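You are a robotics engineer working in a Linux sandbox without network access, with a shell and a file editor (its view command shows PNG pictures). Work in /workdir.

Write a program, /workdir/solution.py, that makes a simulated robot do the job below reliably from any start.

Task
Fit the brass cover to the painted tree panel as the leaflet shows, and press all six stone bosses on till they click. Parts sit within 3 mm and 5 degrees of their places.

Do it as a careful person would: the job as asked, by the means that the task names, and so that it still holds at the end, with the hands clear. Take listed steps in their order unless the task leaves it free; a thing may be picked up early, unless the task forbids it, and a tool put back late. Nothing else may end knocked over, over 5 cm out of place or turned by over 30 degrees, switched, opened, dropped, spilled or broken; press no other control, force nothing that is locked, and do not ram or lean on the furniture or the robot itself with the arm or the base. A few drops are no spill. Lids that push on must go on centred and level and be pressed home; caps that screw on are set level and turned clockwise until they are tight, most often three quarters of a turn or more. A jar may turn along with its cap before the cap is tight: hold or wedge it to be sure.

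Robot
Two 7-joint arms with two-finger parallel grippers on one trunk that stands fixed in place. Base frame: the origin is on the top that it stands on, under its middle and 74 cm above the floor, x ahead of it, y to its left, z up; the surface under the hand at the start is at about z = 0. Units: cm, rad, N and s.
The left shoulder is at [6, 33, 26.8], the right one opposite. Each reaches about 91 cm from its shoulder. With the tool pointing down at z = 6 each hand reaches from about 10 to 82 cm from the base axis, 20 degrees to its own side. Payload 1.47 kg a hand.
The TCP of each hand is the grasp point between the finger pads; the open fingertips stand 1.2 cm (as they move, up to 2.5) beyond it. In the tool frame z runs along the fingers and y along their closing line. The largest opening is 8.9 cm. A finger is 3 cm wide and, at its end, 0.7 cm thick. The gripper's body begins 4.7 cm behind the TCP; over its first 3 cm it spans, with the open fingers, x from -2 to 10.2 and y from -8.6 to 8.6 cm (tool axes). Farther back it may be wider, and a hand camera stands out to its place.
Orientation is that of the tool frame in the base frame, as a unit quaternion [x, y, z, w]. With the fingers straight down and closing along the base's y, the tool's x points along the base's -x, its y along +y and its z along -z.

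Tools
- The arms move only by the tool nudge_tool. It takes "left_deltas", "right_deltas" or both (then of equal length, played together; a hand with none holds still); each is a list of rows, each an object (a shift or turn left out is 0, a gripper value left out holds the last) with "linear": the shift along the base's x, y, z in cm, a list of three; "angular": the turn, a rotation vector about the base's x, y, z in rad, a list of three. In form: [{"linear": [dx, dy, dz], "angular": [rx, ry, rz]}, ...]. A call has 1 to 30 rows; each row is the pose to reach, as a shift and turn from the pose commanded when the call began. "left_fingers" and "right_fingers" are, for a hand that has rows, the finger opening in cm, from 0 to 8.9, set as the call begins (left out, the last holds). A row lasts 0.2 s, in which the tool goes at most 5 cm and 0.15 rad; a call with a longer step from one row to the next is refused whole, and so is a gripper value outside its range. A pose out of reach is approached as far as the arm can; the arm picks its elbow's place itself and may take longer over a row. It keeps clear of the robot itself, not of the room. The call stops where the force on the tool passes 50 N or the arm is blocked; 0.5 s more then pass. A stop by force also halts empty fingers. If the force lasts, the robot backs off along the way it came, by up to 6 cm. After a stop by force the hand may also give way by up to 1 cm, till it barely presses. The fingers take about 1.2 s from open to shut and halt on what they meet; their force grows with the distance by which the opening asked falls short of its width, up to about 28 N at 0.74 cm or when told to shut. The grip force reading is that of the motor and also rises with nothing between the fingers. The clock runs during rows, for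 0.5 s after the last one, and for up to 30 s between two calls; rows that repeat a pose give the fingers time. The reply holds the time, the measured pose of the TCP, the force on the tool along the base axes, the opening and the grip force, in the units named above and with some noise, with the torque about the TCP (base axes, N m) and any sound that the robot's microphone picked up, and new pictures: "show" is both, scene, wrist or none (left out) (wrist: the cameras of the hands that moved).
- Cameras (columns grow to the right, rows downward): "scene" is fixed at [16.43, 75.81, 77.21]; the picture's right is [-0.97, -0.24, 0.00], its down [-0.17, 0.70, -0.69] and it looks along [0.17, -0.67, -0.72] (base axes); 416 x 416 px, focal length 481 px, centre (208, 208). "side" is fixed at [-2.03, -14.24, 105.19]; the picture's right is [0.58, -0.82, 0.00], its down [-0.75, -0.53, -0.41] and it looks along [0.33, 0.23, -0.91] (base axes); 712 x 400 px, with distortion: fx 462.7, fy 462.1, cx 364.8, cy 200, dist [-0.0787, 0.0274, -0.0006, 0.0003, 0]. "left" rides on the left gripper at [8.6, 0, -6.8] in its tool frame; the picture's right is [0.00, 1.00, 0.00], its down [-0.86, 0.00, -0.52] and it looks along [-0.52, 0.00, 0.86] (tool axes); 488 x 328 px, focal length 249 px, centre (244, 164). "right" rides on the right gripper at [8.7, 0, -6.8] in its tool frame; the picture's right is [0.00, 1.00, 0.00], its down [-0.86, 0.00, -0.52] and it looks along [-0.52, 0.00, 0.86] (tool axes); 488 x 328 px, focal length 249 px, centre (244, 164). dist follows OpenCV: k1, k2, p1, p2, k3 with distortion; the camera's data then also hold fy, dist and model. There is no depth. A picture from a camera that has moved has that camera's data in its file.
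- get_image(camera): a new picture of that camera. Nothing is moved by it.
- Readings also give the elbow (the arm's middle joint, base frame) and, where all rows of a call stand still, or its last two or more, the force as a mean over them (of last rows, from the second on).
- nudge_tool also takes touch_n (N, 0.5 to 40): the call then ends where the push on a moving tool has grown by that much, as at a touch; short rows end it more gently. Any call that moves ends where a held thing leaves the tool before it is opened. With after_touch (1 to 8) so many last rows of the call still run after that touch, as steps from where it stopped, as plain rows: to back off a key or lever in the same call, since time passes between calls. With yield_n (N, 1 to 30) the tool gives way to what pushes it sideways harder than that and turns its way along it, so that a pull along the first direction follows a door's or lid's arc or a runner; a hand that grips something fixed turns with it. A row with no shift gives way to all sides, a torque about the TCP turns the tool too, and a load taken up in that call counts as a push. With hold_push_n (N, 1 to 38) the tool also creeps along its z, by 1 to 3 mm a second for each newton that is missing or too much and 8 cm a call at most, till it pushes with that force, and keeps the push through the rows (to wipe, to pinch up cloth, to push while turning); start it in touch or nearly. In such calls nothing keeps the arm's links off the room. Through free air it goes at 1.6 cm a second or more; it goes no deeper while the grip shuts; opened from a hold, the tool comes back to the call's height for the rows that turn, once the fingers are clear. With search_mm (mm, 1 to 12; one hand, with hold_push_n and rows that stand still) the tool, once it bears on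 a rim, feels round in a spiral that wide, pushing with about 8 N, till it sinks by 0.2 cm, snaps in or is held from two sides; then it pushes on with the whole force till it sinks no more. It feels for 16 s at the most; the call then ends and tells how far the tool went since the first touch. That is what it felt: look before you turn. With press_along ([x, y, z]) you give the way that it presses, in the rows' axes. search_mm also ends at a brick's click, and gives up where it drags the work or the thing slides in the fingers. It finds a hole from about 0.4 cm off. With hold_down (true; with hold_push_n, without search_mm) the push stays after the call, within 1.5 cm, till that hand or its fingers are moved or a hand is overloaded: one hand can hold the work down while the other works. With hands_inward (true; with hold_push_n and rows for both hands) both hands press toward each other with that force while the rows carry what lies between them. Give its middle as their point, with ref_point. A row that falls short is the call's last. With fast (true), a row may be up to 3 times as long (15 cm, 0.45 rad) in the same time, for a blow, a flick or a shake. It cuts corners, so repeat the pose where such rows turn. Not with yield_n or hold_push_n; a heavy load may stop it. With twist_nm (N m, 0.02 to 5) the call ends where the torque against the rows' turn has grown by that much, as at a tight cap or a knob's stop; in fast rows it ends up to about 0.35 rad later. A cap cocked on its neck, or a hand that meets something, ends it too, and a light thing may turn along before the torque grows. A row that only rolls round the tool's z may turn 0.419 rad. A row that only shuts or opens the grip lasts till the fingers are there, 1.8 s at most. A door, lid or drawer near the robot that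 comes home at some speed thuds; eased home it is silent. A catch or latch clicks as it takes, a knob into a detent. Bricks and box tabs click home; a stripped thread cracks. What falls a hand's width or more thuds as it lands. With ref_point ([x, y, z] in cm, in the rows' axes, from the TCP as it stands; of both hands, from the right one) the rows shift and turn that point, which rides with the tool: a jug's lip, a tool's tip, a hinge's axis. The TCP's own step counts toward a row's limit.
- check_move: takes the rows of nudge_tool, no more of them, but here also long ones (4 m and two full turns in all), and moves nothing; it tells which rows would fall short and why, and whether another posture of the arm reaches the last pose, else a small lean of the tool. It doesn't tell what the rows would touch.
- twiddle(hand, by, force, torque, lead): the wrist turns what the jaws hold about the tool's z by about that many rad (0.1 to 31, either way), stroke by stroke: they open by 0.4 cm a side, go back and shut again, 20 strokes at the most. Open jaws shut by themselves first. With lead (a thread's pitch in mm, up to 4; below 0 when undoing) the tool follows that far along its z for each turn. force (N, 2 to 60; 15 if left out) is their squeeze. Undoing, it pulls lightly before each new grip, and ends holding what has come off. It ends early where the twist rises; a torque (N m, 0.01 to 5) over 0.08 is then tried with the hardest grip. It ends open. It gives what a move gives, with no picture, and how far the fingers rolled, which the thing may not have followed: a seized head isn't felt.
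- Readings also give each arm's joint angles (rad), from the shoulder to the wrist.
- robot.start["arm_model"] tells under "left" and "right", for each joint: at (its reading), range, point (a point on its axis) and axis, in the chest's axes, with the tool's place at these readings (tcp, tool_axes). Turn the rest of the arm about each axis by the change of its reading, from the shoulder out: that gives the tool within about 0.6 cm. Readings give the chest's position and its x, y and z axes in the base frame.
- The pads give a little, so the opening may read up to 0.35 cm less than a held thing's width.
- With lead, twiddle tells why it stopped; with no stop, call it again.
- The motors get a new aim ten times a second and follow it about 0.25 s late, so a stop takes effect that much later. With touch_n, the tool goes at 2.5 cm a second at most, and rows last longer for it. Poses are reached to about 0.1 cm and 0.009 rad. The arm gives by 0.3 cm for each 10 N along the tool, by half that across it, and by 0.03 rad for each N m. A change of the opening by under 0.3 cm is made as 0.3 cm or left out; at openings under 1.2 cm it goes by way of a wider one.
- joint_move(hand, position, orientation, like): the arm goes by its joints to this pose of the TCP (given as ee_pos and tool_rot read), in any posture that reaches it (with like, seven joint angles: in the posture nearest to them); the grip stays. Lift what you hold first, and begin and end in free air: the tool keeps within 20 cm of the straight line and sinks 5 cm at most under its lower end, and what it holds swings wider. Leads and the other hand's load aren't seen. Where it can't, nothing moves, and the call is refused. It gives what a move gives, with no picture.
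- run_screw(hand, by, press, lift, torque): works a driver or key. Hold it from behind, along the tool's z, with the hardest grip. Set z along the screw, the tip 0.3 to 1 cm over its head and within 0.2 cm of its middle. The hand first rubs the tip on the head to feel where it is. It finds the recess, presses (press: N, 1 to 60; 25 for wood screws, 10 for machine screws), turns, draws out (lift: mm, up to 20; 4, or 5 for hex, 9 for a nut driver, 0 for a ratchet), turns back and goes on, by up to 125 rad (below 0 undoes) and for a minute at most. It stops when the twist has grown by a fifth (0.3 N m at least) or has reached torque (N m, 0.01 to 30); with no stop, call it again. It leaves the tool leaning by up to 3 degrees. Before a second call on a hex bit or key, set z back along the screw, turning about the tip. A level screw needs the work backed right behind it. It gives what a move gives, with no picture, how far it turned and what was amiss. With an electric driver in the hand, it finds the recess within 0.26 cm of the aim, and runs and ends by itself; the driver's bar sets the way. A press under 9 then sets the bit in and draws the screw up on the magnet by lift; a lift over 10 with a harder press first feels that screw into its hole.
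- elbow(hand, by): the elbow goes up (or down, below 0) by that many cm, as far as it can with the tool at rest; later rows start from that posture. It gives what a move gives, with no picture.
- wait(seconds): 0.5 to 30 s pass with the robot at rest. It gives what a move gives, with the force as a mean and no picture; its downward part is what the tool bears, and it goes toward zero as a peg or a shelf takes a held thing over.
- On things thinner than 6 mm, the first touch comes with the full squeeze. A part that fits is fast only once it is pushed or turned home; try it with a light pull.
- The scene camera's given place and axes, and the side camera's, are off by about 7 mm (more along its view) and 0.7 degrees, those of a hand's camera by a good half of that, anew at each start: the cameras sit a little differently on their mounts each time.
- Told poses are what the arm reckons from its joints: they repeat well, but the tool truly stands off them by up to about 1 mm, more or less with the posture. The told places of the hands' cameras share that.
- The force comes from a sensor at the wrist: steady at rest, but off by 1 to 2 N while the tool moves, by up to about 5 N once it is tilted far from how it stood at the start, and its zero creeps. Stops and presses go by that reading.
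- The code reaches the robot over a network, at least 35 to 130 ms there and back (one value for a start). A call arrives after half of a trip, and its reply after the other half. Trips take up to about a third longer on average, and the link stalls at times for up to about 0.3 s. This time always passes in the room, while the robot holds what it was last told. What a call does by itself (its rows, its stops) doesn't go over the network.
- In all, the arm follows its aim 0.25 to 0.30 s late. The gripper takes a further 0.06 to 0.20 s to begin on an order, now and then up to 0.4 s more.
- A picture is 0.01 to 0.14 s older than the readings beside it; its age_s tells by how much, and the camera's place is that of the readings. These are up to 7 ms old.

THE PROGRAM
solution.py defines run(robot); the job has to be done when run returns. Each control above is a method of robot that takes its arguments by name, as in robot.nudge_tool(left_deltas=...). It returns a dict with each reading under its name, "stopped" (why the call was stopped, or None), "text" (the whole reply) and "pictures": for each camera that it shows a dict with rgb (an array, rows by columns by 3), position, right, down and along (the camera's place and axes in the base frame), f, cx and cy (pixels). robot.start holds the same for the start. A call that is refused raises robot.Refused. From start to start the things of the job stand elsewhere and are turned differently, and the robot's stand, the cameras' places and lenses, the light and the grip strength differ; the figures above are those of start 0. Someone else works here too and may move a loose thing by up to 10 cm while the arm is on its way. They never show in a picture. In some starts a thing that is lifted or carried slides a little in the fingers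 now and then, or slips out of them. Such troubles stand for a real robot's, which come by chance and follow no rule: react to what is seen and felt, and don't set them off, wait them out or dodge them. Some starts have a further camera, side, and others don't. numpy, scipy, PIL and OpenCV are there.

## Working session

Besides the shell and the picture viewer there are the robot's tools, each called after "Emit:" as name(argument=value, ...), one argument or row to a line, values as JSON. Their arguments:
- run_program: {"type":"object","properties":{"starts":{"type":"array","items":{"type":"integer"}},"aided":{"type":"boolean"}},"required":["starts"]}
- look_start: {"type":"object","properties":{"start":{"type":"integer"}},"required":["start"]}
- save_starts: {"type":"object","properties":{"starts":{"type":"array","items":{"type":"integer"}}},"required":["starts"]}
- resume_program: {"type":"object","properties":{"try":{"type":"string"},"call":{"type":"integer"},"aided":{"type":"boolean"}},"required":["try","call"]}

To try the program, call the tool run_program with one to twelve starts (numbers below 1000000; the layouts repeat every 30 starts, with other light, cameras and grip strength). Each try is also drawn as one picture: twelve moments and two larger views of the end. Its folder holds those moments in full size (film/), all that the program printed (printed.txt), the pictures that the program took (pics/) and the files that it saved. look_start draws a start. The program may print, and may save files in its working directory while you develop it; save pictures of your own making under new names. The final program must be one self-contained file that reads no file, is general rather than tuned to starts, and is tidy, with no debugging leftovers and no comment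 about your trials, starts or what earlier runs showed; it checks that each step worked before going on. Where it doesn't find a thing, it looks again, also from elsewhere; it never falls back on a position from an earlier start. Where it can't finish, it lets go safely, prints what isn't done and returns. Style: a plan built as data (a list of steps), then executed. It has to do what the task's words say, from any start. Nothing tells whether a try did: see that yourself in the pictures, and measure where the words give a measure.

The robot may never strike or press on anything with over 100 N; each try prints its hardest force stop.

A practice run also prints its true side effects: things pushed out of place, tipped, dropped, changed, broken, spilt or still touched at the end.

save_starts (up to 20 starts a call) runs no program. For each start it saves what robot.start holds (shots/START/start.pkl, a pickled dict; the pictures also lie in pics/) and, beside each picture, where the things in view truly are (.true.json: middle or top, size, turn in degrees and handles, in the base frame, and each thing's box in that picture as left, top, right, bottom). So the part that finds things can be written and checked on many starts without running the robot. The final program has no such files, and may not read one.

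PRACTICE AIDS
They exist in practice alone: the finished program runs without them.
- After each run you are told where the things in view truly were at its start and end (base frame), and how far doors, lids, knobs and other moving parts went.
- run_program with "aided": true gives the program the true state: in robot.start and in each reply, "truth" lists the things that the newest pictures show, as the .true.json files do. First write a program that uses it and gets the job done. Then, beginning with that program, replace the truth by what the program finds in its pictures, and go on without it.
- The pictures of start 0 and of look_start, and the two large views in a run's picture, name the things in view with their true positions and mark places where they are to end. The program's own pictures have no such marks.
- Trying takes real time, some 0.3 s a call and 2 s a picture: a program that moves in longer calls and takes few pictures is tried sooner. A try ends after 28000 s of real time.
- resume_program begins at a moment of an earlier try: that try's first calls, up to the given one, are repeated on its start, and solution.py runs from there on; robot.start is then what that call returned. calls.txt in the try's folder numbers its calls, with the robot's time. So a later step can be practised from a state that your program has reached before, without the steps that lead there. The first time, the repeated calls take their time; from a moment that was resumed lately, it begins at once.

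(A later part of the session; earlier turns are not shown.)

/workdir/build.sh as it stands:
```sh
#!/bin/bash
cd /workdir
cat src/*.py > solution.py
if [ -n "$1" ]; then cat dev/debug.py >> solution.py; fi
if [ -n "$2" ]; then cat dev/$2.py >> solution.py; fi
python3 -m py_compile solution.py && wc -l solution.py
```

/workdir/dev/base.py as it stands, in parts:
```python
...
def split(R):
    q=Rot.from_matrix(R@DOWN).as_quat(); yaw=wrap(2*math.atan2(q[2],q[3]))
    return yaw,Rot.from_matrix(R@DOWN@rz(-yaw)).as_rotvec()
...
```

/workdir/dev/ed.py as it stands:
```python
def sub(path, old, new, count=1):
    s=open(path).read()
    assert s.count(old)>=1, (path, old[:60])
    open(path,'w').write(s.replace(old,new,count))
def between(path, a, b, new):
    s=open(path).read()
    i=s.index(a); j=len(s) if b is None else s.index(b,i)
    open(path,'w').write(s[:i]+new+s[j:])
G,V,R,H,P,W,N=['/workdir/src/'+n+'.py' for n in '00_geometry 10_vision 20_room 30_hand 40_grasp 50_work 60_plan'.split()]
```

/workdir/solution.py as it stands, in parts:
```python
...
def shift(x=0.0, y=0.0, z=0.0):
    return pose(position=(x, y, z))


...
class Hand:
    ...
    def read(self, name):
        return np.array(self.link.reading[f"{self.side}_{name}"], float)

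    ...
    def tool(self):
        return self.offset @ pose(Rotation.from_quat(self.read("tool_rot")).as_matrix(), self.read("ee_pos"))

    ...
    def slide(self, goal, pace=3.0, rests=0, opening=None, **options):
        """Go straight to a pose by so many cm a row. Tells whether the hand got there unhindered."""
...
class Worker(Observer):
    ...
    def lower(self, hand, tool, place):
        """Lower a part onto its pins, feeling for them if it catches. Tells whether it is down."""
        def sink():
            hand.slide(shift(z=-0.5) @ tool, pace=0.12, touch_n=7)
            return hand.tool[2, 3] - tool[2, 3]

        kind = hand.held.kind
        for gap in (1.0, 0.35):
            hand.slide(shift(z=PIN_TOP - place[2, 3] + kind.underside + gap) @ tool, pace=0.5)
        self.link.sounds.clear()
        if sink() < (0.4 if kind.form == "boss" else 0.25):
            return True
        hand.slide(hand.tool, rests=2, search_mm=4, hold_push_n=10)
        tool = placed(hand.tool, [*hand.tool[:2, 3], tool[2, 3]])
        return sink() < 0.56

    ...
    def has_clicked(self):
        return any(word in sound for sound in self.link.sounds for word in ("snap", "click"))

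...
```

```bash
cd /workdir && python3 - <<'E'
exec(open('dev/ed.py').read())
sub(W,'''        def sink():
            hand.slide(shift(z=-0.5) @ tool, pace=0.12, touch_n=7)
            return hand.tool[2, 3] - tool[2, 3]
''','''        def sinks_to_within(slack):
            hand.slide(shift(z=-0.5) @ tool, pace=0.12, touch_n=7)
            return hand.tool[2, 3] - tool[2, 3] < slack or self.has_clicked()
''')
sub(W,'''        if sink() < (0.4 if kind.form == "boss" else 0.25):''','''        if sinks_to_within(0.4 if kind.form == "boss" else 0.25):''')
sub(W,'''        return sink() < 0.56''','''        return sinks_to_within(0.56)''')
E
./build.sh && cp -r src old/src_029
awk 'length>120' solution.py | wc -l; python3 -m pyflakes solution.py 2>&1 | head; grep -n "open(\|pickle\|truth\|DEV\|print(" solution.py; grep -n "#" solution.py; grep -h "heard" runs/028_*/printed.txt | grep -o "heard.*" | sort | uniq -c; sed -n '/def lower/,/def put_on/p' solution.py; md5sum solution.py
```

```text
1817 solution.py
0
python3.13: No module named pyflakes
599:def footprint(solids):
621:    steep = footprint([ring(1.3 * (view.camera[2, 3] - level), level, *view.camera[:2, 3])])
665:        self.on_panel = footprint([self.slab])
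672:        self.tall[(local[..., 0] > WALL_AHEAD) | (local[..., 1] < WALL_RIGHT) | footprint([self.post])] = 200
674:        self.tall[footprint([ring(8, 0, *at) for at in SHOULDERS.values()])] = 33
675:        self.tall[footprint([ring(8, 0)]) | (GRID[..., 0] < 0)] = 200
695:            heights = np.maximum(heights, footprint([solid]) * solid[:, 2].max())
801:        kept = grown(footprint(solids), 0.4) == 0
814:                left = left * (grown(footprint(part.solids()), 1.0) == 0)
1767:                print(f"{step.name}: {setback}")
1817:    print("Not done: " + "; ".join(step.name for step in undone) if undone else "The cover is fitted.")
21:# ---------------------------------------------------------------- poses and shapes
125:# ---------------------------------------------------------------- the kit
204:# ---------------------------------------------------------------- the gripper
245:# ---------------------------------------------------------------- pictures
330:# ---------------------------------------------------------------- the panel and the cameras' mounts
449:# ---------------------------------------------------------------- fitting outlines
585:# ---------------------------------------------------------------- the room
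841:# ---------------------------------------------------------------- the arms
1146:# ---------------------------------------------------------------- choosing grasps and places
1369:# ---------------------------------------------------------------- looking
1542:# ---------------------------------------------------------------- handling
1772:# ---------------------------------------------------------------- the plan
     48 heard: snap
    def lower(self, hand, tool, place):
        """Lower a part onto its pins, feeling for them if it catches. Tells whether it is down."""
        def sinks_to_within(slack):
            hand.slide(shift(z=-0.5) @ tool, pace=0.12, touch_n=7)
            return hand.tool[2, 3] - tool[2, 3] < slack or self.has_clicked()

        kind = hand.held.kind
        for gap in (1.0, 0.35):
            hand.slide(shift(z=PIN_TOP - place[2, 3] + kind.underside + gap) @ tool, pace=0.5)
        self.link.sounds.clear()
        if sinks_to_within(0.4 if kind.form == "boss" else 0.25):
            return True
        hand.slide(hand.tool, rests=2, search_mm=4, hold_push_n=10)
        tool = placed(hand.tool, [*hand.tool[:2, 3], tool[2, 3]])
        return sinks_to_within(0.56)

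    def put_on(self, kind, place):
4f9afc448040ea24e14eefd14fddfd92  solution.py
```

Emit:
run_program(
  starts=[1018,2009,3001,4000,5021,6015],
)

```text
start 1018: the program ran to its end; ended at 688 s after 444 calls; force stops 0; side effects: none; picture: runs/029_start1018/film.png
truly, at the start (base frame, cm): long brass strip middle [34.3, 9.6, 1.8], turned 14.0 degrees; long brass strip middle [32.9, 18.5, 1.8], turned 0.0 degrees; short brass strip middle [41.9, -29.5, 1.8], turned -90.0 degrees; short brass strip middle [35.9, -36.0, 1.8], turned -74.0 degrees; brass arch middle [23.4, -20.2, 1.8], turned 119.0 degrees; red stone boss middle [33.3, 25.8, 2.2], turned -163.0 degrees; red stone boss middle [41.9, 25.1, 2.2], turned -103.0 degrees; red stone boss middle [27.8, 29.8, 2.2], turned -177.0 degrees; red stone boss middle [45.2, 31.8, 2.2], turned 136.0 degrees; green stone boss middle [17.8, 31.8, 2.2], turned -10.0 degrees; green stone boss middle [20.1, 7.1, 2.2], turned 120.0 degrees; painted tree panel middle [30.9, -5.0, 3.5], turned -90.0 degrees; brass cover leaflet middle [56.9, -5.0, 13.3], turned -90.0 degrees; brass cover work board middle [30.9, -5.0, 1.0], turned -90.0 degrees
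truly, at the end (base frame, cm): long brass strip middle [30.8, 1.9, 4.2], turned -180.0 degrees; long brass strip middle [30.9, -11.9, 4.2], turned -180.0 degrees; short brass strip middle [39.8, -4.9, 4.2], turned -90.0 degrees; short brass strip middle [22.0, -5.0, 4.2], turned 90.0 degrees; brass arch middle [34.3, -4.9, 4.2], turned -90.0 degrees; red stone boss middle [39.8, -11.8, 5.8], turned 153.0 degrees; red stone boss middle [22.0, -11.9, 5.8], turned -163.0 degrees; red stone boss middle [21.9, 1.9, 5.8], turned 169.0 degrees; red stone boss middle [39.7, 2.0, 5.8], turned 136.0 degrees; green stone boss middle [32.6, -8.6, 5.8], turned -84.0 degrees; green stone boss middle [32.6, -1.4, 5.8], turned 149.0 degrees
The cover is fitted.

start 2009: the program ran to its end; ended at 885 s after 570 calls; force stops 0; side effects: none; picture: runs/029_start2009/film.png
truly, at the start (base frame, cm): long brass strip middle [13.4, -1.1, 0.6], turned -88.0 degrees; long brass strip middle [22.9, 20.4, 1.8], turned 137.0 degrees; short brass strip middle [41.9, -29.5, 1.8], turned -90.0 degrees; short brass strip middle [34.5, -38.8, 1.8], turned 102.0 degrees; brass arch middle [33.8, -24.2, 1.8], turned 173.0 degrees; red stone boss middle [16.8, 30.8, 2.2], turned -179.0 degrees; red stone boss middle [44.3, 33.9, 2.2], turned 135.0 degrees; red stone boss middle [50.7, 27.3, 1.1], turned -81.0 degrees; red stone boss middle [24.2, 36.4, 1.4], turned -155.0 degrees; green stone boss middle [43.2, 7.2, 2.2], turned -69.0 degrees; green stone boss middle [40.2, 26.3, 2.2], turned -87.0 degrees; brass cover leaflet middle [56.9, -5.0, 13.3], turned -90.0 degrees; painted tree panel middle [30.9, -5.0, 3.5], turned -90.0 degrees; brass cover work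 board middle [30.9, -5.0, 1.0], turned -90.0 degrees
truly, at the end (base frame, cm): long brass strip middle [30.5, 2.0, 4.2], turned -180.0 degrees; long brass strip middle [30.7, -11.8, 4.2], turned 1.0 degrees; short brass strip middle [39.5, -4.9, 4.2], turned -89.0 degrees; short brass strip middle [21.7, -5.1, 4.2], turned -89.0 degrees; brass arch middle [34.0, -4.9, 4.2], turned -90.0 degrees; red stone boss middle [39.5, -11.7, 5.8], turned 2.0 degrees; red stone boss middle [39.4, 2.1, 5.8], turned 92.0 degrees; red stone boss middle [21.7, -12.0, 5.8], turned -103.0 degrees; red stone boss middle [21.6, 1.8, 5.8], turned -78.0 degrees; green stone boss middle [32.3, -1.3, 5.8], turned 7.0 degrees; green stone boss middle [32.4, -8.5, 5.8], turned -131.0 degrees
lay the left long strip: the fingers met something on the way to the long brass strip
The cover is fitted.

start 3001: the program ran to its end; ended at 1255 s after 832 calls; force stops 0; side effects: none; picture: runs/029_start3001/film.png
truly, at the start (base frame, cm): long brass strip middle [32.9, 12.0, 1.8], turned 0.0 degrees; long brass strip middle [47.6, 34.6, 1.2], turned -78.0 degrees; short brass strip middle [41.9, -29.5, 1.8], turned -90.0 degrees; short brass strip middle [35.9, -29.5, 1.8], turned -90.0 degrees; brass arch middle [17.6, -20.5, 1.8], turned 142.0 degrees; red stone boss middle [20.6, 6.7, 2.2], turned -68.0 degrees; red stone boss middle [22.4, 31.5, 2.2], turned -44.0 degrees; red stone boss middle [14.5, 16.1, 1.4], turned 14.0 degrees; red stone boss middle [28.7, 33.3, 2.2], turned 17.0 degrees; green stone boss middle [40.4, 21.1, 2.2], turned 165.0 degrees; green stone boss middle [12.8, 5.7, 0.9], turned 43.0 degrees; brass cover leaflet middle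 [56.9, -5.0, 13.3], turned -90.0 degrees; painted tree panel middle [30.9, -5.0, 3.5], turned -90.0 degrees; brass cover work board middle [30.9, -5.0, 1.0], turned -90.0 degrees
truly, at the end (base frame, cm): long brass strip middle [30.8, -12.0, 4.2], turned -180.0 degrees; long brass strip middle [30.8, 1.8, 4.2], turned 180.0 degrees; short brass strip middle [21.9, -5.0, 4.2], turned 90.0 degrees; short brass strip middle [39.8, -5.1, 4.2], turned -90.0 degrees; brass arch middle [34.2, -5.1, 4.2], turned -91.0 degrees; red stone boss middle [39.7, -12.0, 5.8], turned -56.0 degrees; red stone boss middle [21.9, 1.8, 5.8], turned -121.0 degrees; red stone boss middle [21.9, -12.0, 5.8], turned 49.0 degrees; red stone boss middle [39.7, 1.8, 5.8], turned 5.0 degrees; green stone boss middle [32.6, -8.7, 5.8], turned -69.0 degrees; green stone boss middle [32.6, -1.5, 5.8], turned 174.0 degrees
lay the bottom short strip: the fingers did not close on the short brass strip
lay the bottom short strip: the short brass strip slipped out of the fingers
set the left green stone boss: the green stone boss slipped out of the fingers
set the right green stone boss: the green stone boss slipped out of the fingers
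The cover is fitted.

start 4000: the program ran to its end; ended at 994 s after 656 calls; force stops 0; side effects: none; picture: runs/029_start4000/film.png
truly, at the start (base frame, cm): long brass strip middle [24.0, 26.4, 1.8], turned 86.0 degrees; long brass strip middle [31.2, 23.1, 1.8], turned -91.0 degrees; short brass strip middle [39.1, -25.6, 1.8], turned -27.0 degrees; short brass strip middle [39.2, -43.6, 1.8], turned 104.0 degrees; brass arch middle [21.4, -33.2, 1.8], turned -70.0 degrees; red stone boss middle [43.4, 15.8, 2.2], turned -26.0 degrees; red stone boss middle [26.5, 3.6, 2.2], turned 62.0 degrees; red stone boss middle [21.8, 7.4, 2.2], turned 45.0 degrees; red stone boss middle [22.6, 13.6, 2.2], turned 101.0 degrees; green stone boss middle [41.7, 2.8, 2.2], turned 34.0 degrees; green stone boss middle [41.9, 7.2, 2.2], turned 116.0 degrees; painted tree panel middle [35.9, -10.0, 3.5], turned -90.0 degrees; brass cover work board middle [35.9, -10.0, 1.0], turned -90.0 degrees; brass cover leaflet middle [61.9, -10.0, 13.3], turned -90.0 degrees
truly, at the end (base frame, cm): long brass strip middle [35.9, -16.9, 4.2], turned 0.0 degrees; long brass strip middle [35.9, -3.1, 4.2], turned -180.0 degrees; short brass strip middle [44.8, -10.0, 4.2], turned 90.0 degrees; short brass strip middle [27.0, -10.0, 4.2], turned 90.0 degrees; brass arch middle [39.4, -9.9, 4.2], turned -90.0 degrees; red stone boss middle [44.8, -3.0, 5.8], turned -41.0 degrees; red stone boss middle [27.0, -3.1, 5.8], turned 61.0 degrees; red stone boss middle [27.0, -16.9, 5.8], turned 45.0 degrees; red stone boss middle [44.8, -16.8, 5.8], turned 101.0 degrees; green stone boss middle [37.7, -13.5, 5.8], turned 34.0 degrees; green stone boss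 middle [37.7, -6.3, 5.8], turned 146.0 degrees
lay the top short strip: the fingers did not close on the short brass strip
lay the arch: the brass arch is no longer where it was
lay the arch: the brass arch is no longer where it was
The cover is fitted.

start 5021: the program ran to its end; ended at 760 s after 516 calls; force stops 0; side effects: none; picture: runs/029_start5021/film.png
truly, at the start (base frame, cm): long brass strip middle [40.3, -2.1, 1.8], turned 172.0 degrees; long brass strip middle [39.8, 5.9, 1.8], turned 6.0 degrees; short brass strip middle [48.8, -47.8, 1.8], turned 104.0 degrees; short brass strip middle [33.4, -43.6, 1.8], turned -167.0 degrees; brass arch middle [23.7, -34.2, 1.8], turned -15.0 degrees; red stone boss middle [30.1, 24.2, 2.2], turned 146.0 degrees; red stone boss middle [18.3, 22.4, 1.0], turned -6.0 degrees; red stone boss middle [50.8, 13.1, 2.2], turned 119.0 degrees; red stone boss middle [21.4, 13.0, 2.2], turned -1.0 degrees; green stone boss middle [32.5, 18.6, 2.2], turned 98.0 degrees; green stone boss middle [43.4, 27.9, 0.9], turned -27.0 degrees; painted tree panel middle [35.9, -15.0, 3.5], turned -90.0 degrees; brass cover leaflet middle [61.9, -15.0, 13.3], turned -90.0 degrees; brass cover work board middle [35.9, -15.0, 1.0], turned -90.0 degrees
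truly, at the end (base frame, cm): long brass strip middle [35.8, -21.8, 4.2], turned -180.0 degrees; long brass strip middle [35.8, -8.0, 4.2], turned 180.0 degrees; short brass strip middle [44.8, -14.9, 4.2], turned -90.0 degrees; short brass strip middle [26.9, -14.9, 4.2], turned -90.0 degrees; brass arch middle [39.2, -14.9, 4.2], turned -90.0 degrees; red stone boss middle [26.9, -8.0, 5.8], turned 102.0 degrees; red stone boss middle [26.9, -21.8, 5.8], turned 86.0 degrees; red stone boss middle [44.7, -21.8, 5.8], turned 59.0 degrees; red stone boss middle [44.7, -8.0, 5.8], turned -1.0 degrees; green stone boss middle [37.6, -11.3, 5.8], turned 68.0 degrees; green stone boss middle [37.6, -18.5, 5.8], turned 0.0 degrees
The cover is fitted.

start 6015: the program ran to its end; ended at 947 s after 586 calls; force stops 0; side effects: none; picture: runs/029_start6015/film.png
truly, at the start (base frame, cm): long brass strip middle [21.2, 27.7, 1.8], turned -61.0 degrees; long brass strip middle [27.7, 13.3, 1.8], turned -172.0 degrees; short brass strip middle [46.9, -34.5, 1.8], turned -90.0 degrees; short brass strip middle [28.5, -38.1, 1.8], turned 162.0 degrees; brass arch middle [26.8, -27.7, 1.8], turned -147.0 degrees; red stone boss middle [21.1, 5.7, 2.2], turned 45.0 degrees; red stone boss middle [49.3, 27.8, 2.2], turned -15.0 degrees; red stone boss middle [42.3, 24.9, 2.2], turned 78.0 degrees; red stone boss middle [32.6, 34.7, 1.1], turned 4.0 degrees; green stone boss middle [44.3, 3.6, 2.2], turned -178.0 degrees; green stone boss middle [43.8, 33.8, 0.9], turned 120.0 degrees; painted tree panel middle [35.9, -10.0, 3.5], turned -90.0 degrees; brass cover work board middle [35.9, -10.0, 1.0], turned -90.0 degrees; brass cover leaflet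 middle [62.0, -15.0, 13.3], turned -90.0 degrees
truly, at the end (base frame, cm): long brass strip middle [36.0, -16.9, 4.2], turned -180.0 degrees; long brass strip middle [35.9, -3.1, 4.2], turned 0.0 degrees; short brass strip middle [44.9, -9.9, 4.2], turned 90.0 degrees; short brass strip middle [27.0, -10.0, 4.2], turned -89.0 degrees; brass arch middle [39.4, -10.0, 4.2], turned -90.0 degrees; red stone boss middle [27.0, -3.2, 5.8], turned 45.0 degrees; red stone boss middle [44.8, -3.1, 5.8], turned -59.0 degrees; red stone boss middle [44.8, -16.9, 5.8], turned 49.0 degrees; red stone boss middle [27.0, -17.0, 5.8], turned -66.0 degrees; green stone boss middle [37.7, -6.4, 5.8], turned -163.0 degrees; green stone boss middle [37.7, -13.6, 5.8], turned 84.0 degrees
set the bottom right red stone boss: the red stone boss slipped out of the fingers
The cover is fitted.
```

```bash
cd /workdir && md5sum solution.py
```

```text
4f9afc448040ea24e14eefd14fddfd92  solution.py
```

Emit:
run_program(
  starts=[7015,8007,9000,10022,11006,12012],
)

```text
start 7015: the program ran to its end; ended at 783 s after 497 calls; force stops 0; side effects: none; picture: runs/030_start7015/film.png
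truly, at the start (base frame, cm): long brass strip middle [34.6, 10.5, 1.8], turned 176.0 degrees; long brass strip middle [26.9, 17.0, 1.8], turned -4.0 degrees; short brass strip middle [43.5, -22.5, 1.8], turned 91.0 degrees; short brass strip middle [35.9, -29.5, 1.8], turned -90.0 degrees; brass arch middle [25.8, -29.0, 1.8], turned -155.0 degrees; red stone boss middle [22.0, 34.2, 2.2], turned -142.0 degrees; red stone boss middle [43.9, 1.8, 2.2], turned -83.0 degrees; red stone boss middle [43.7, 26.6, 2.2], turned 69.0 degrees; red stone boss middle [22.1, 26.8, 2.2], turned 102.0 degrees; green stone boss middle [16.7, -1.5, 2.2], turned -75.0 degrees; green stone boss middle [34.7, 33.3, 2.2], turned -178.0 degrees; brass cover leaflet middle [56.9, -5.0, 13.3], turned -90.0 degrees; painted tree panel middle [30.9, -5.0, 3.5], turned -90.0 degrees; brass cover work board middle [30.9, -5.0, 1.0], turned -90.0 degrees
truly, at the end (base frame, cm): long brass strip middle [31.0, 1.9, 4.2], turned 0.0 degrees; long brass strip middle [31.0, -11.8, 4.2], turned -180.0 degrees; short brass strip middle [39.9, -4.9, 4.2], turned -90.0 degrees; short brass strip middle [22.1, -4.9, 4.2], turned -90.0 degrees; brass arch middle [34.4, -5.0, 4.2], turned -90.0 degrees; red stone boss middle [22.1, 2.0, 5.8], turned 142.0 degrees; red stone boss middle [39.9, 2.0, 5.8], turned 54.0 degrees; red stone boss middle [39.9, -11.8, 5.8], turned 26.0 degrees; red stone boss middle [22.1, -11.8, 5.8], turned 38.0 degrees; green stone boss middle [32.8, -1.3, 5.8], turned -117.0 degrees; green stone boss middle [32.8, -8.5, 5.8], turned 122.0 degrees
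The cover is fitted.

start 8007: the program ran to its end; ended at 955 s after 629 calls; force stops 0; side effects: none; picture: runs/030_start8007/film.png
truly, at the start (base frame, cm): long brass strip middle [37.9, 7.0, 1.8], turned 0.0 degrees; long brass strip middle [19.4, 13.2, 1.7], turned -173.0 degrees; short brass strip middle [51.3, -39.1, 1.7], turned 153.0 degrees; short brass strip middle [37.7, -40.3, 1.8], turned 69.0 degrees; brass arch middle [24.1, -26.3, 1.8], turned -144.0 degrees; red stone boss middle [48.7, -6.3, 2.2], turned 76.0 degrees; red stone boss middle [43.1, 22.3, 2.2], turned 176.0 degrees; red stone boss middle [19.6, 25.6, 1.4], turned -108.0 degrees; red stone boss middle [24.0, 3.2, 2.2], turned -40.0 degrees; green stone boss middle [22.7, 19.7, 2.2], turned -44.0 degrees; green stone boss middle [41.8, 28.5, 2.2], turned -62.0 degrees; painted tree panel middle [35.9, -10.0, 3.5], turned -90.0 degrees; brass cover work board middle [35.9, -10.0, 1.0], turned -90.0 degrees; brass cover leaflet middle [61.9, -10.0, 13.3], turned -90.0 degrees
truly, at the end (base frame, cm): long brass strip middle [35.9, -16.8, 4.2], turned 180.0 degrees; long brass strip middle [35.9, -3.0, 4.2], turned 0.0 degrees; short brass strip middle [27.0, -9.8, 4.2], turned -90.0 degrees; short brass strip middle [44.8, -9.9, 4.2], turned 90.0 degrees; brass arch middle [39.4, -9.9, 4.2], turned -90.0 degrees; red stone boss middle [44.8, -3.1, 5.8], turned -140.0 degrees; red stone boss middle [44.8, -16.9, 5.8], turned 162.0 degrees; red stone boss middle [27.0, -16.8, 5.8], turned 115.0 degrees; red stone boss middle [27.0, -3.0, 5.8], turned -41.0 degrees; green stone boss middle [37.7, -13.5, 5.8], turned -54.0 degrees; green stone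 boss middle [37.7, -6.3, 5.8], turned -108.0 degrees
set the top left red stone boss: the red stone boss slipped out of the fingers
set the right green stone boss: the green stone boss slipped out of the fingers
The cover is fitted.

start 9000: the program ran to its end; ended at 1053 s after 664 calls; force stops 0; side effects: none; picture: runs/030_start9000/film.png
truly, at the start (base frame, cm): long brass strip middle [35.6, 11.6, 1.8], turned -180.0 degrees; long brass strip middle [35.2, 23.6, 1.8], turned 163.0 degrees; short brass strip middle [42.9, -16.9, 1.8], turned -156.0 degrees; short brass strip middle [35.3, -30.5, 1.8], turned -23.0 degrees; brass arch middle [21.2, -19.4, 1.6], turned 167.0 degrees; red stone boss middle [42.4, 43.4, 1.0], turned -23.0 degrees; red stone boss middle [19.6, 16.2, 1.4], turned -136.0 degrees; red stone boss middle [19.7, 32.8, 1.4], turned 155.0 degrees; red stone boss middle [46.3, 33.9, 2.2], turned 117.0 degrees; green stone boss middle [18.2, 24.6, 0.9], turned 76.0 degrees; green stone boss middle [26.1, 41.3, 1.0], turned 174.0 degrees; painted tree panel middle [35.9, 0.0, 3.5], turned -90.0 degrees; brass cover work board middle [35.9, 0.0, 1.0], turned -90.0 degrees; brass cover leaflet middle [61.9, 0.0, 13.3], turned -90.0 degrees
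truly, at the end (base frame, cm): long brass strip middle [35.8, -6.8, 4.2], turned 0.0 degrees; long brass strip middle [35.8, 7.0, 4.2], turned 0.0 degrees; short brass strip middle [44.8, 0.1, 4.2], turned -90.0 degrees; short brass strip middle [26.9, 0.1, 4.2], turned 90.0 degrees; brass arch middle [39.3, 0.1, 4.2], turned -91.0 degrees; red stone boss middle [44.7, -6.8, 5.8], turned 163.0 degrees; red stone boss middle [26.9, 7.0, 5.8], turned -69.0 degrees; red stone boss middle [26.9, -6.8, 5.8], turned 73.0 degrees; red stone boss middle [44.7, 7.0, 5.8], turned 71.0 degrees; green stone boss middle [37.6, -3.5, 5.8], turned -137.0 degrees; green stone boss middle [37.6, 3.7, 5.8], turned 37.0 degrees
lay the left long strip: the fingers did not close on the long brass strip
The cover is fitted.

start 10022: the program ran to its end; ended at 746 s after 493 calls; force stops 0; side effects: none; picture: runs/030_start10022/film.png
truly, at the start (base frame, cm): long brass strip middle [37.9, 7.0, 1.8], turned 0.0 degrees; long brass strip middle [19.6, 19.8, 1.4], turned -98.0 degrees; short brass strip middle [46.6, -38.9, 1.8], turned 98.0 degrees; short brass strip middle [38.0, -40.1, 1.8], turned 98.0 degrees; brass arch middle [20.0, -14.0, 1.5], turned 70.0 degrees; red stone boss middle [52.2, 25.8, 1.0], turned 94.0 degrees; red stone boss middle [26.5, 27.7, 2.2], turned 94.0 degrees; red stone boss middle [33.6, 1.1, 2.2], turned -41.0 degrees; red stone boss middle [21.6, -1.7, 2.2], turned 47.0 degrees; green stone boss middle [40.2, 26.7, 2.2], turned 12.0 degrees; green stone boss middle [43.5, 22.5, 2.2], turned 28.0 degrees; painted tree panel middle [35.9, -10.0, 3.5], turned -90.0 degrees; brass cover work board middle [35.9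, -10.0, 1.0], turned -90.0 degrees; brass cover leaflet middle [62.2, -15.1, 13.3], turned -90.0 degrees
truly, at the end (base frame, cm): long brass strip middle [35.9, -16.9, 4.2], turned 180.0 degrees; long brass strip middle [36.0, -3.1, 4.2], turned 180.0 degrees; short brass strip middle [44.9, -9.9, 4.2], turned -90.0 degrees; short brass strip middle [27.1, -9.9, 4.2], turned -90.0 degrees; brass arch middle [39.4, -10.0, 4.2], turned -90.0 degrees; red stone boss middle [44.9, -3.1, 5.8], turned 63.0 degrees; red stone boss middle [27.1, -3.0, 5.8], turned 33.0 degrees; red stone boss middle [44.8, -16.9, 5.8], turned 3.0 degrees; red stone boss middle [27.0, -16.8, 5.8], turned -12.0 degrees; green stone boss middle [37.8, -6.4, 5.8], turned -19.0 degrees; green stone boss middle [37.7, -13.6, 5.8], turned -16.0 degrees
The cover is fitted.

start 11006: the program ran to its end; ended at 863 s after 564 calls; force stops 0; side effects: none; picture: runs/030_start11006/film.png
truly, at the start (base frame, cm): long brass strip middle [30.6, 26.0, 1.8], turned -166.0 degrees; long brass strip middle [37.9, 13.5, 1.8], turned 0.0 degrees; short brass strip middle [48.0, -42.9, 1.8], turned 72.0 degrees; short brass strip middle [40.9, -34.5, 1.8], turned -90.0 degrees; brass arch middle [25.8, -31.0, 1.8], turned -46.0 degrees; red stone boss middle [26.7, 1.4, 2.2], turned 55.0 degrees; red stone boss middle [52.2, 27.6, 1.0], turned -78.0 degrees; red stone boss middle [30.6, 18.5, 2.2], turned -106.0 degrees; red stone boss middle [19.7, 15.2, 1.4], turned 89.0 degrees; green stone boss middle [48.4, 22.7, 2.2], turned 115.0 degrees; green stone boss middle [19.9, 8.2, 1.0], turned 2.0 degrees; painted tree panel middle [35.9, -10.0, 3.5], turned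 -90.0 degrees; brass cover leaflet middle [61.9, -10.0, 13.3], turned -90.0 degrees; brass cover work board middle [35.9, -10.0, 1.0], turned -90.0 degrees
truly, at the end (base frame, cm): long brass strip middle [35.9, -3.0, 4.2], turned -1.0 degrees; long brass strip middle [35.7, -16.8, 4.2], turned 179.0 degrees; short brass strip middle [44.8, -10.0, 4.2], turned 89.0 degrees; short brass strip middle [26.9, -9.8, 4.2], turned -90.0 degrees; brass arch middle [39.3, -9.9, 4.2], turned -90.0 degrees; red stone boss middle [27.0, -2.9, 5.8], turned 86.0 degrees; red stone boss middle [44.8, -3.1, 5.8], turned -124.0 degrees; red stone boss middle [44.7, -16.9, 5.8], turned -121.0 degrees; red stone boss middle [26.9, -16.7, 5.8], turned 137.0 degrees; green stone boss middle [37.7, -6.3, 5.8], turned 84.0 degrees; green stone boss middle [37.6, -13.5, 5.8], turned -58.0 degrees
lay the top short strip: the short brass strip slipped out of the fingers
lay the top short strip: the short brass strip slipped out of the fingers
The cover is fitted.

start 12012: the program ran to its end; ended at 763 s after 494 calls; force stops 0; side effects: none; picture: runs/030_start12012/film.png
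truly, at the start (base frame, cm): long brass strip middle [25.3, 35.7, 1.7], turned 93.0 degrees; long brass strip middle [32.9, 18.5, 1.8], turned 0.0 degrees; short brass strip middle [42.4, -33.9, 1.8], turned 88.0 degrees; short brass strip middle [33.5, -38.1, 1.8], turned 98.0 degrees; brass arch middle [21.1, -28.3, 1.8], turned -80.0 degrees; red stone boss middle [31.9, 33.9, 2.2], turned 70.0 degrees; red stone boss middle [43.8, 3.6, 2.2], turned 8.0 degrees; red stone boss middle [37.7, 30.8, 2.2], turned -28.0 degrees; red stone boss middle [11.2, 20.2, 1.2], turned 84.0 degrees; green stone boss middle [43.6, 24.5, 2.2], turned -11.0 degrees; green stone boss middle [18.8, 25.5, 2.2], turned 12.0 degrees; brass cover leaflet middle [56.9, -5.0, 13.3], turned -90.0 degrees; painted tree panel middle [30.9, -5.0, 3.5], turned -90.0 degrees; brass cover work board middle [30.9, -5.0, 1.0], turned -90.0 degrees
truly, at the end (base frame, cm): long brass strip middle [30.8, 1.9, 4.2], turned 179.0 degrees; long brass strip middle [30.6, -12.0, 4.2], turned 179.0 degrees; short brass strip middle [39.6, -5.2, 4.2], turned 89.0 degrees; short brass strip middle [21.7, -5.0, 4.2], turned -91.0 degrees; brass arch middle [34.1, -5.1, 4.2], turned -91.0 degrees; red stone boss middle [39.5, -12.1, 5.8], turned 10.0 degrees; red stone boss middle [39.6, 1.7, 5.8], turned 128.0 degrees; red stone boss middle [21.8, 1.9, 5.8], turned -89.0 degrees; red stone boss middle [21.7, -11.9, 5.8], turned -101.0 degrees; green stone boss middle [32.5, -1.5, 5.8], turned -42.0 degrees; green stone boss middle [32.4, -8.7, 5.8], turned -32.0 degrees
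The cover is fitted.
```

```bash
cd /workdir && for d in runs/029_* runs/030_*; do cmp solution.py $d/solution.py; done; cat > /tmp/m.py <<'E'
import numpy as np
D={1018:((30.9,-5),"30.8 1.9 30.9 -11.9 39.8 -4.9 22 -5 34.3 -4.9 39.8 -11.8 22 -11.9 21.9 1.9 39.7 2 32.6 -8.6 32.6 -1.4"),
2009:((30.9,-5),"30.5 2 30.7 -11.8 39.5 -4.9 21.7 -5.1 34 -4.9 39.5 -11.7 39.4 2.1 21.7 -12 21.6 1.8 32.3 -1.3 32.4 -8.5"),
3001:((30.9,-5),"30.8 -12 30.8 1.8 21.9 -5 39.8 -5.1 34.2 -5.1 39.7 -12 21.9 1.8 21.9 -12 39.7 1.8 32.6 -8.7 32.6 -1.5"),
4000:((35.9,-10),"35.9 -16.9 35.9 -3.1 44.8 -10 27 -10 39.4 -9.9 44.8 -3 27 -3.1 27 -16.9 44.8 -16.8 37.7 -13.5 37.7 -6.3"),
5021:((35.9,-15),"35.8 -21.8 35.8 -8 44.8 -14.9 26.9 -14.9 39.2 -14.9 26.9 -8 26.9 -21.8 44.7 -21.8 44.7 -8 37.6 -11.3 37.6 -18.5"),
6015:((35.9,-10),"36 -16.9 35.9 -3.1 44.9 -9.9 27 -10 39.4 -10 27 -3.2 44.8 -3.1 44.8 -16.9 27 -17 37.7 -6.4 37.7 -13.6"),
7015:((30.9,-5),"31 1.9 31 -11.8 39.9 -4.9 22.1 -4.9 34.4 -5 22.1 2 39.9 2 39.9 -11.8 22.1 -11.8 32.8 -1.3 32.8 -8.5"),
8007:((35.9,-10),"35.9 -16.8 35.9 -3 27 -9.8 44.8 -9.9 39.4 -9.9 44.8 -3.1 44.8 -16.9 27 -16.8 27 -3 37.7 -13.5 37.7 -6.3"),
9000:((35.9,0),"35.8 -6.8 35.8 7 44.8 .1 26.9 .1 39.3 .1 44.7 -6.8 26.9 7 26.9 -6.8 44.7 7 37.6 -3.5 37.6 3.7"),
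10022:((35.9,-10),"35.9 -16.9 36 -3.1 44.9 -9.9 27.1 -9.9 39.4 -10 44.9 -3.1 27.1 -3 44.8 -16.9 27 -16.8 37.8 -6.4 37.7 -13.6"),
11006:((35.9,-10),"35.9 -3 35.7 -16.8 44.8 -10 26.9 -9.8 39.3 -9.9 27 -2.9 44.8 -3.1 44.7 -16.9 26.9 -16.7 37.7 -6.3 37.6 -13.5"),
12012:((30.9,-5),"30.8 1.9 30.6 -12 39.6 -5.2 21.7 -5 34.1 -5.1 39.5 -12.1 39.6 1.7 21.8 1.9 21.7 -11.9 32.5 -1.5 32.4 -8.7")}
P=np.array([6.9j,-6.9j,8.9,-8.9,3.45,8.9+6.9j,8.9-6.9j,-8.9+6.9j,-8.9-6.9j,1.8+3.6j,1.8-3.6j])
for s,(c,t) in D.items():
    q=np.array(t.split(),float).reshape(-1,2)@[1,1j]-complex(*c)
    k=np.abs(q[:,None]-P).argmin(1); assert len(set(k))==11; p=P[k]
    a,b=p[5:]-p[5:].mean(),q[5:]-q[5:].mean(); r=(b*a.conj()).sum(); r/=abs(r); o=q[5:].mean()-r*p[5:].mean()
    print(s,'worst off pins %.1f mm; pin pattern moved %.1f mm, %.1f deg'%(10*np.abs(q-r*p-o).max(),10*abs(o),np.degrees(np.angle(r))))
E
python3 /tmp/m.py; cat runs/029_*/printed.txt runs/030_*/printed.txt | sed 's/.*: the //; s/.*slipped.*/slipped/; s/.*did not close.*/did not close/' | sort | uniq -c
```

```text
1018 worst off pins 0.7 mm; pin pattern moved 0.7 mm, 0.3 deg
2009 worst off pins 0.9 mm; pin pattern moved 3.5 mm, 0.8 deg
3001 worst off pins 1.0 mm; pin pattern moved 1.4 mm, -0.0 deg
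4000 worst off pins 1.0 mm; pin pattern moved 0.6 mm, 0.2 deg
5021 worst off pins 1.0 mm; pin pattern moved 1.4 mm, 0.0 deg
6015 worst off pins 1.4 mm; pin pattern moved 0.4 mm, 0.2 deg
7015 worst off pins 1.1 mm; pin pattern moved 1.4 mm, 0.0 deg
8007 worst off pins 1.0 mm; pin pattern moved 0.7 mm, -0.2 deg
9000 worst off pins 1.0 mm; pin pattern moved 1.4 mm, 0.0 deg
10022 worst off pins 1.3 mm; pin pattern moved 0.6 mm, -0.4 deg
11006 worst off pins 0.8 mm; pin pattern moved 1.2 mm, -0.6 deg
12012 worst off pins 1.3 mm; pin pattern moved 2.7 mm, -0.6 deg
     12 The cover is fitted.
      2 brass arch is no longer where it was
      3 did not close
      1 fingers met something on the way to the long brass strip
      8 slipped
```

View /workdir/runs/029_start2009/film.png

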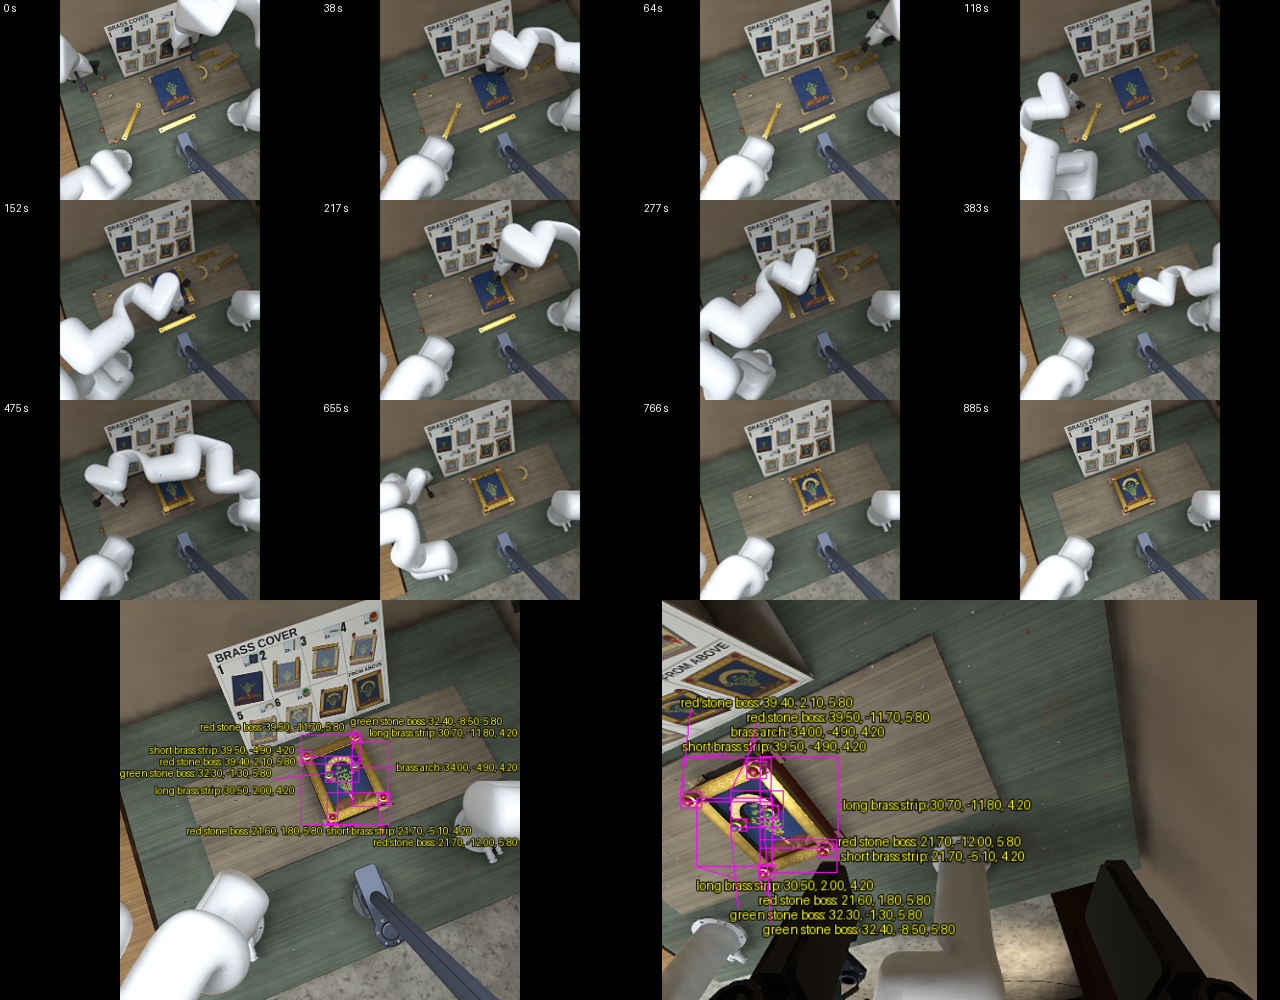

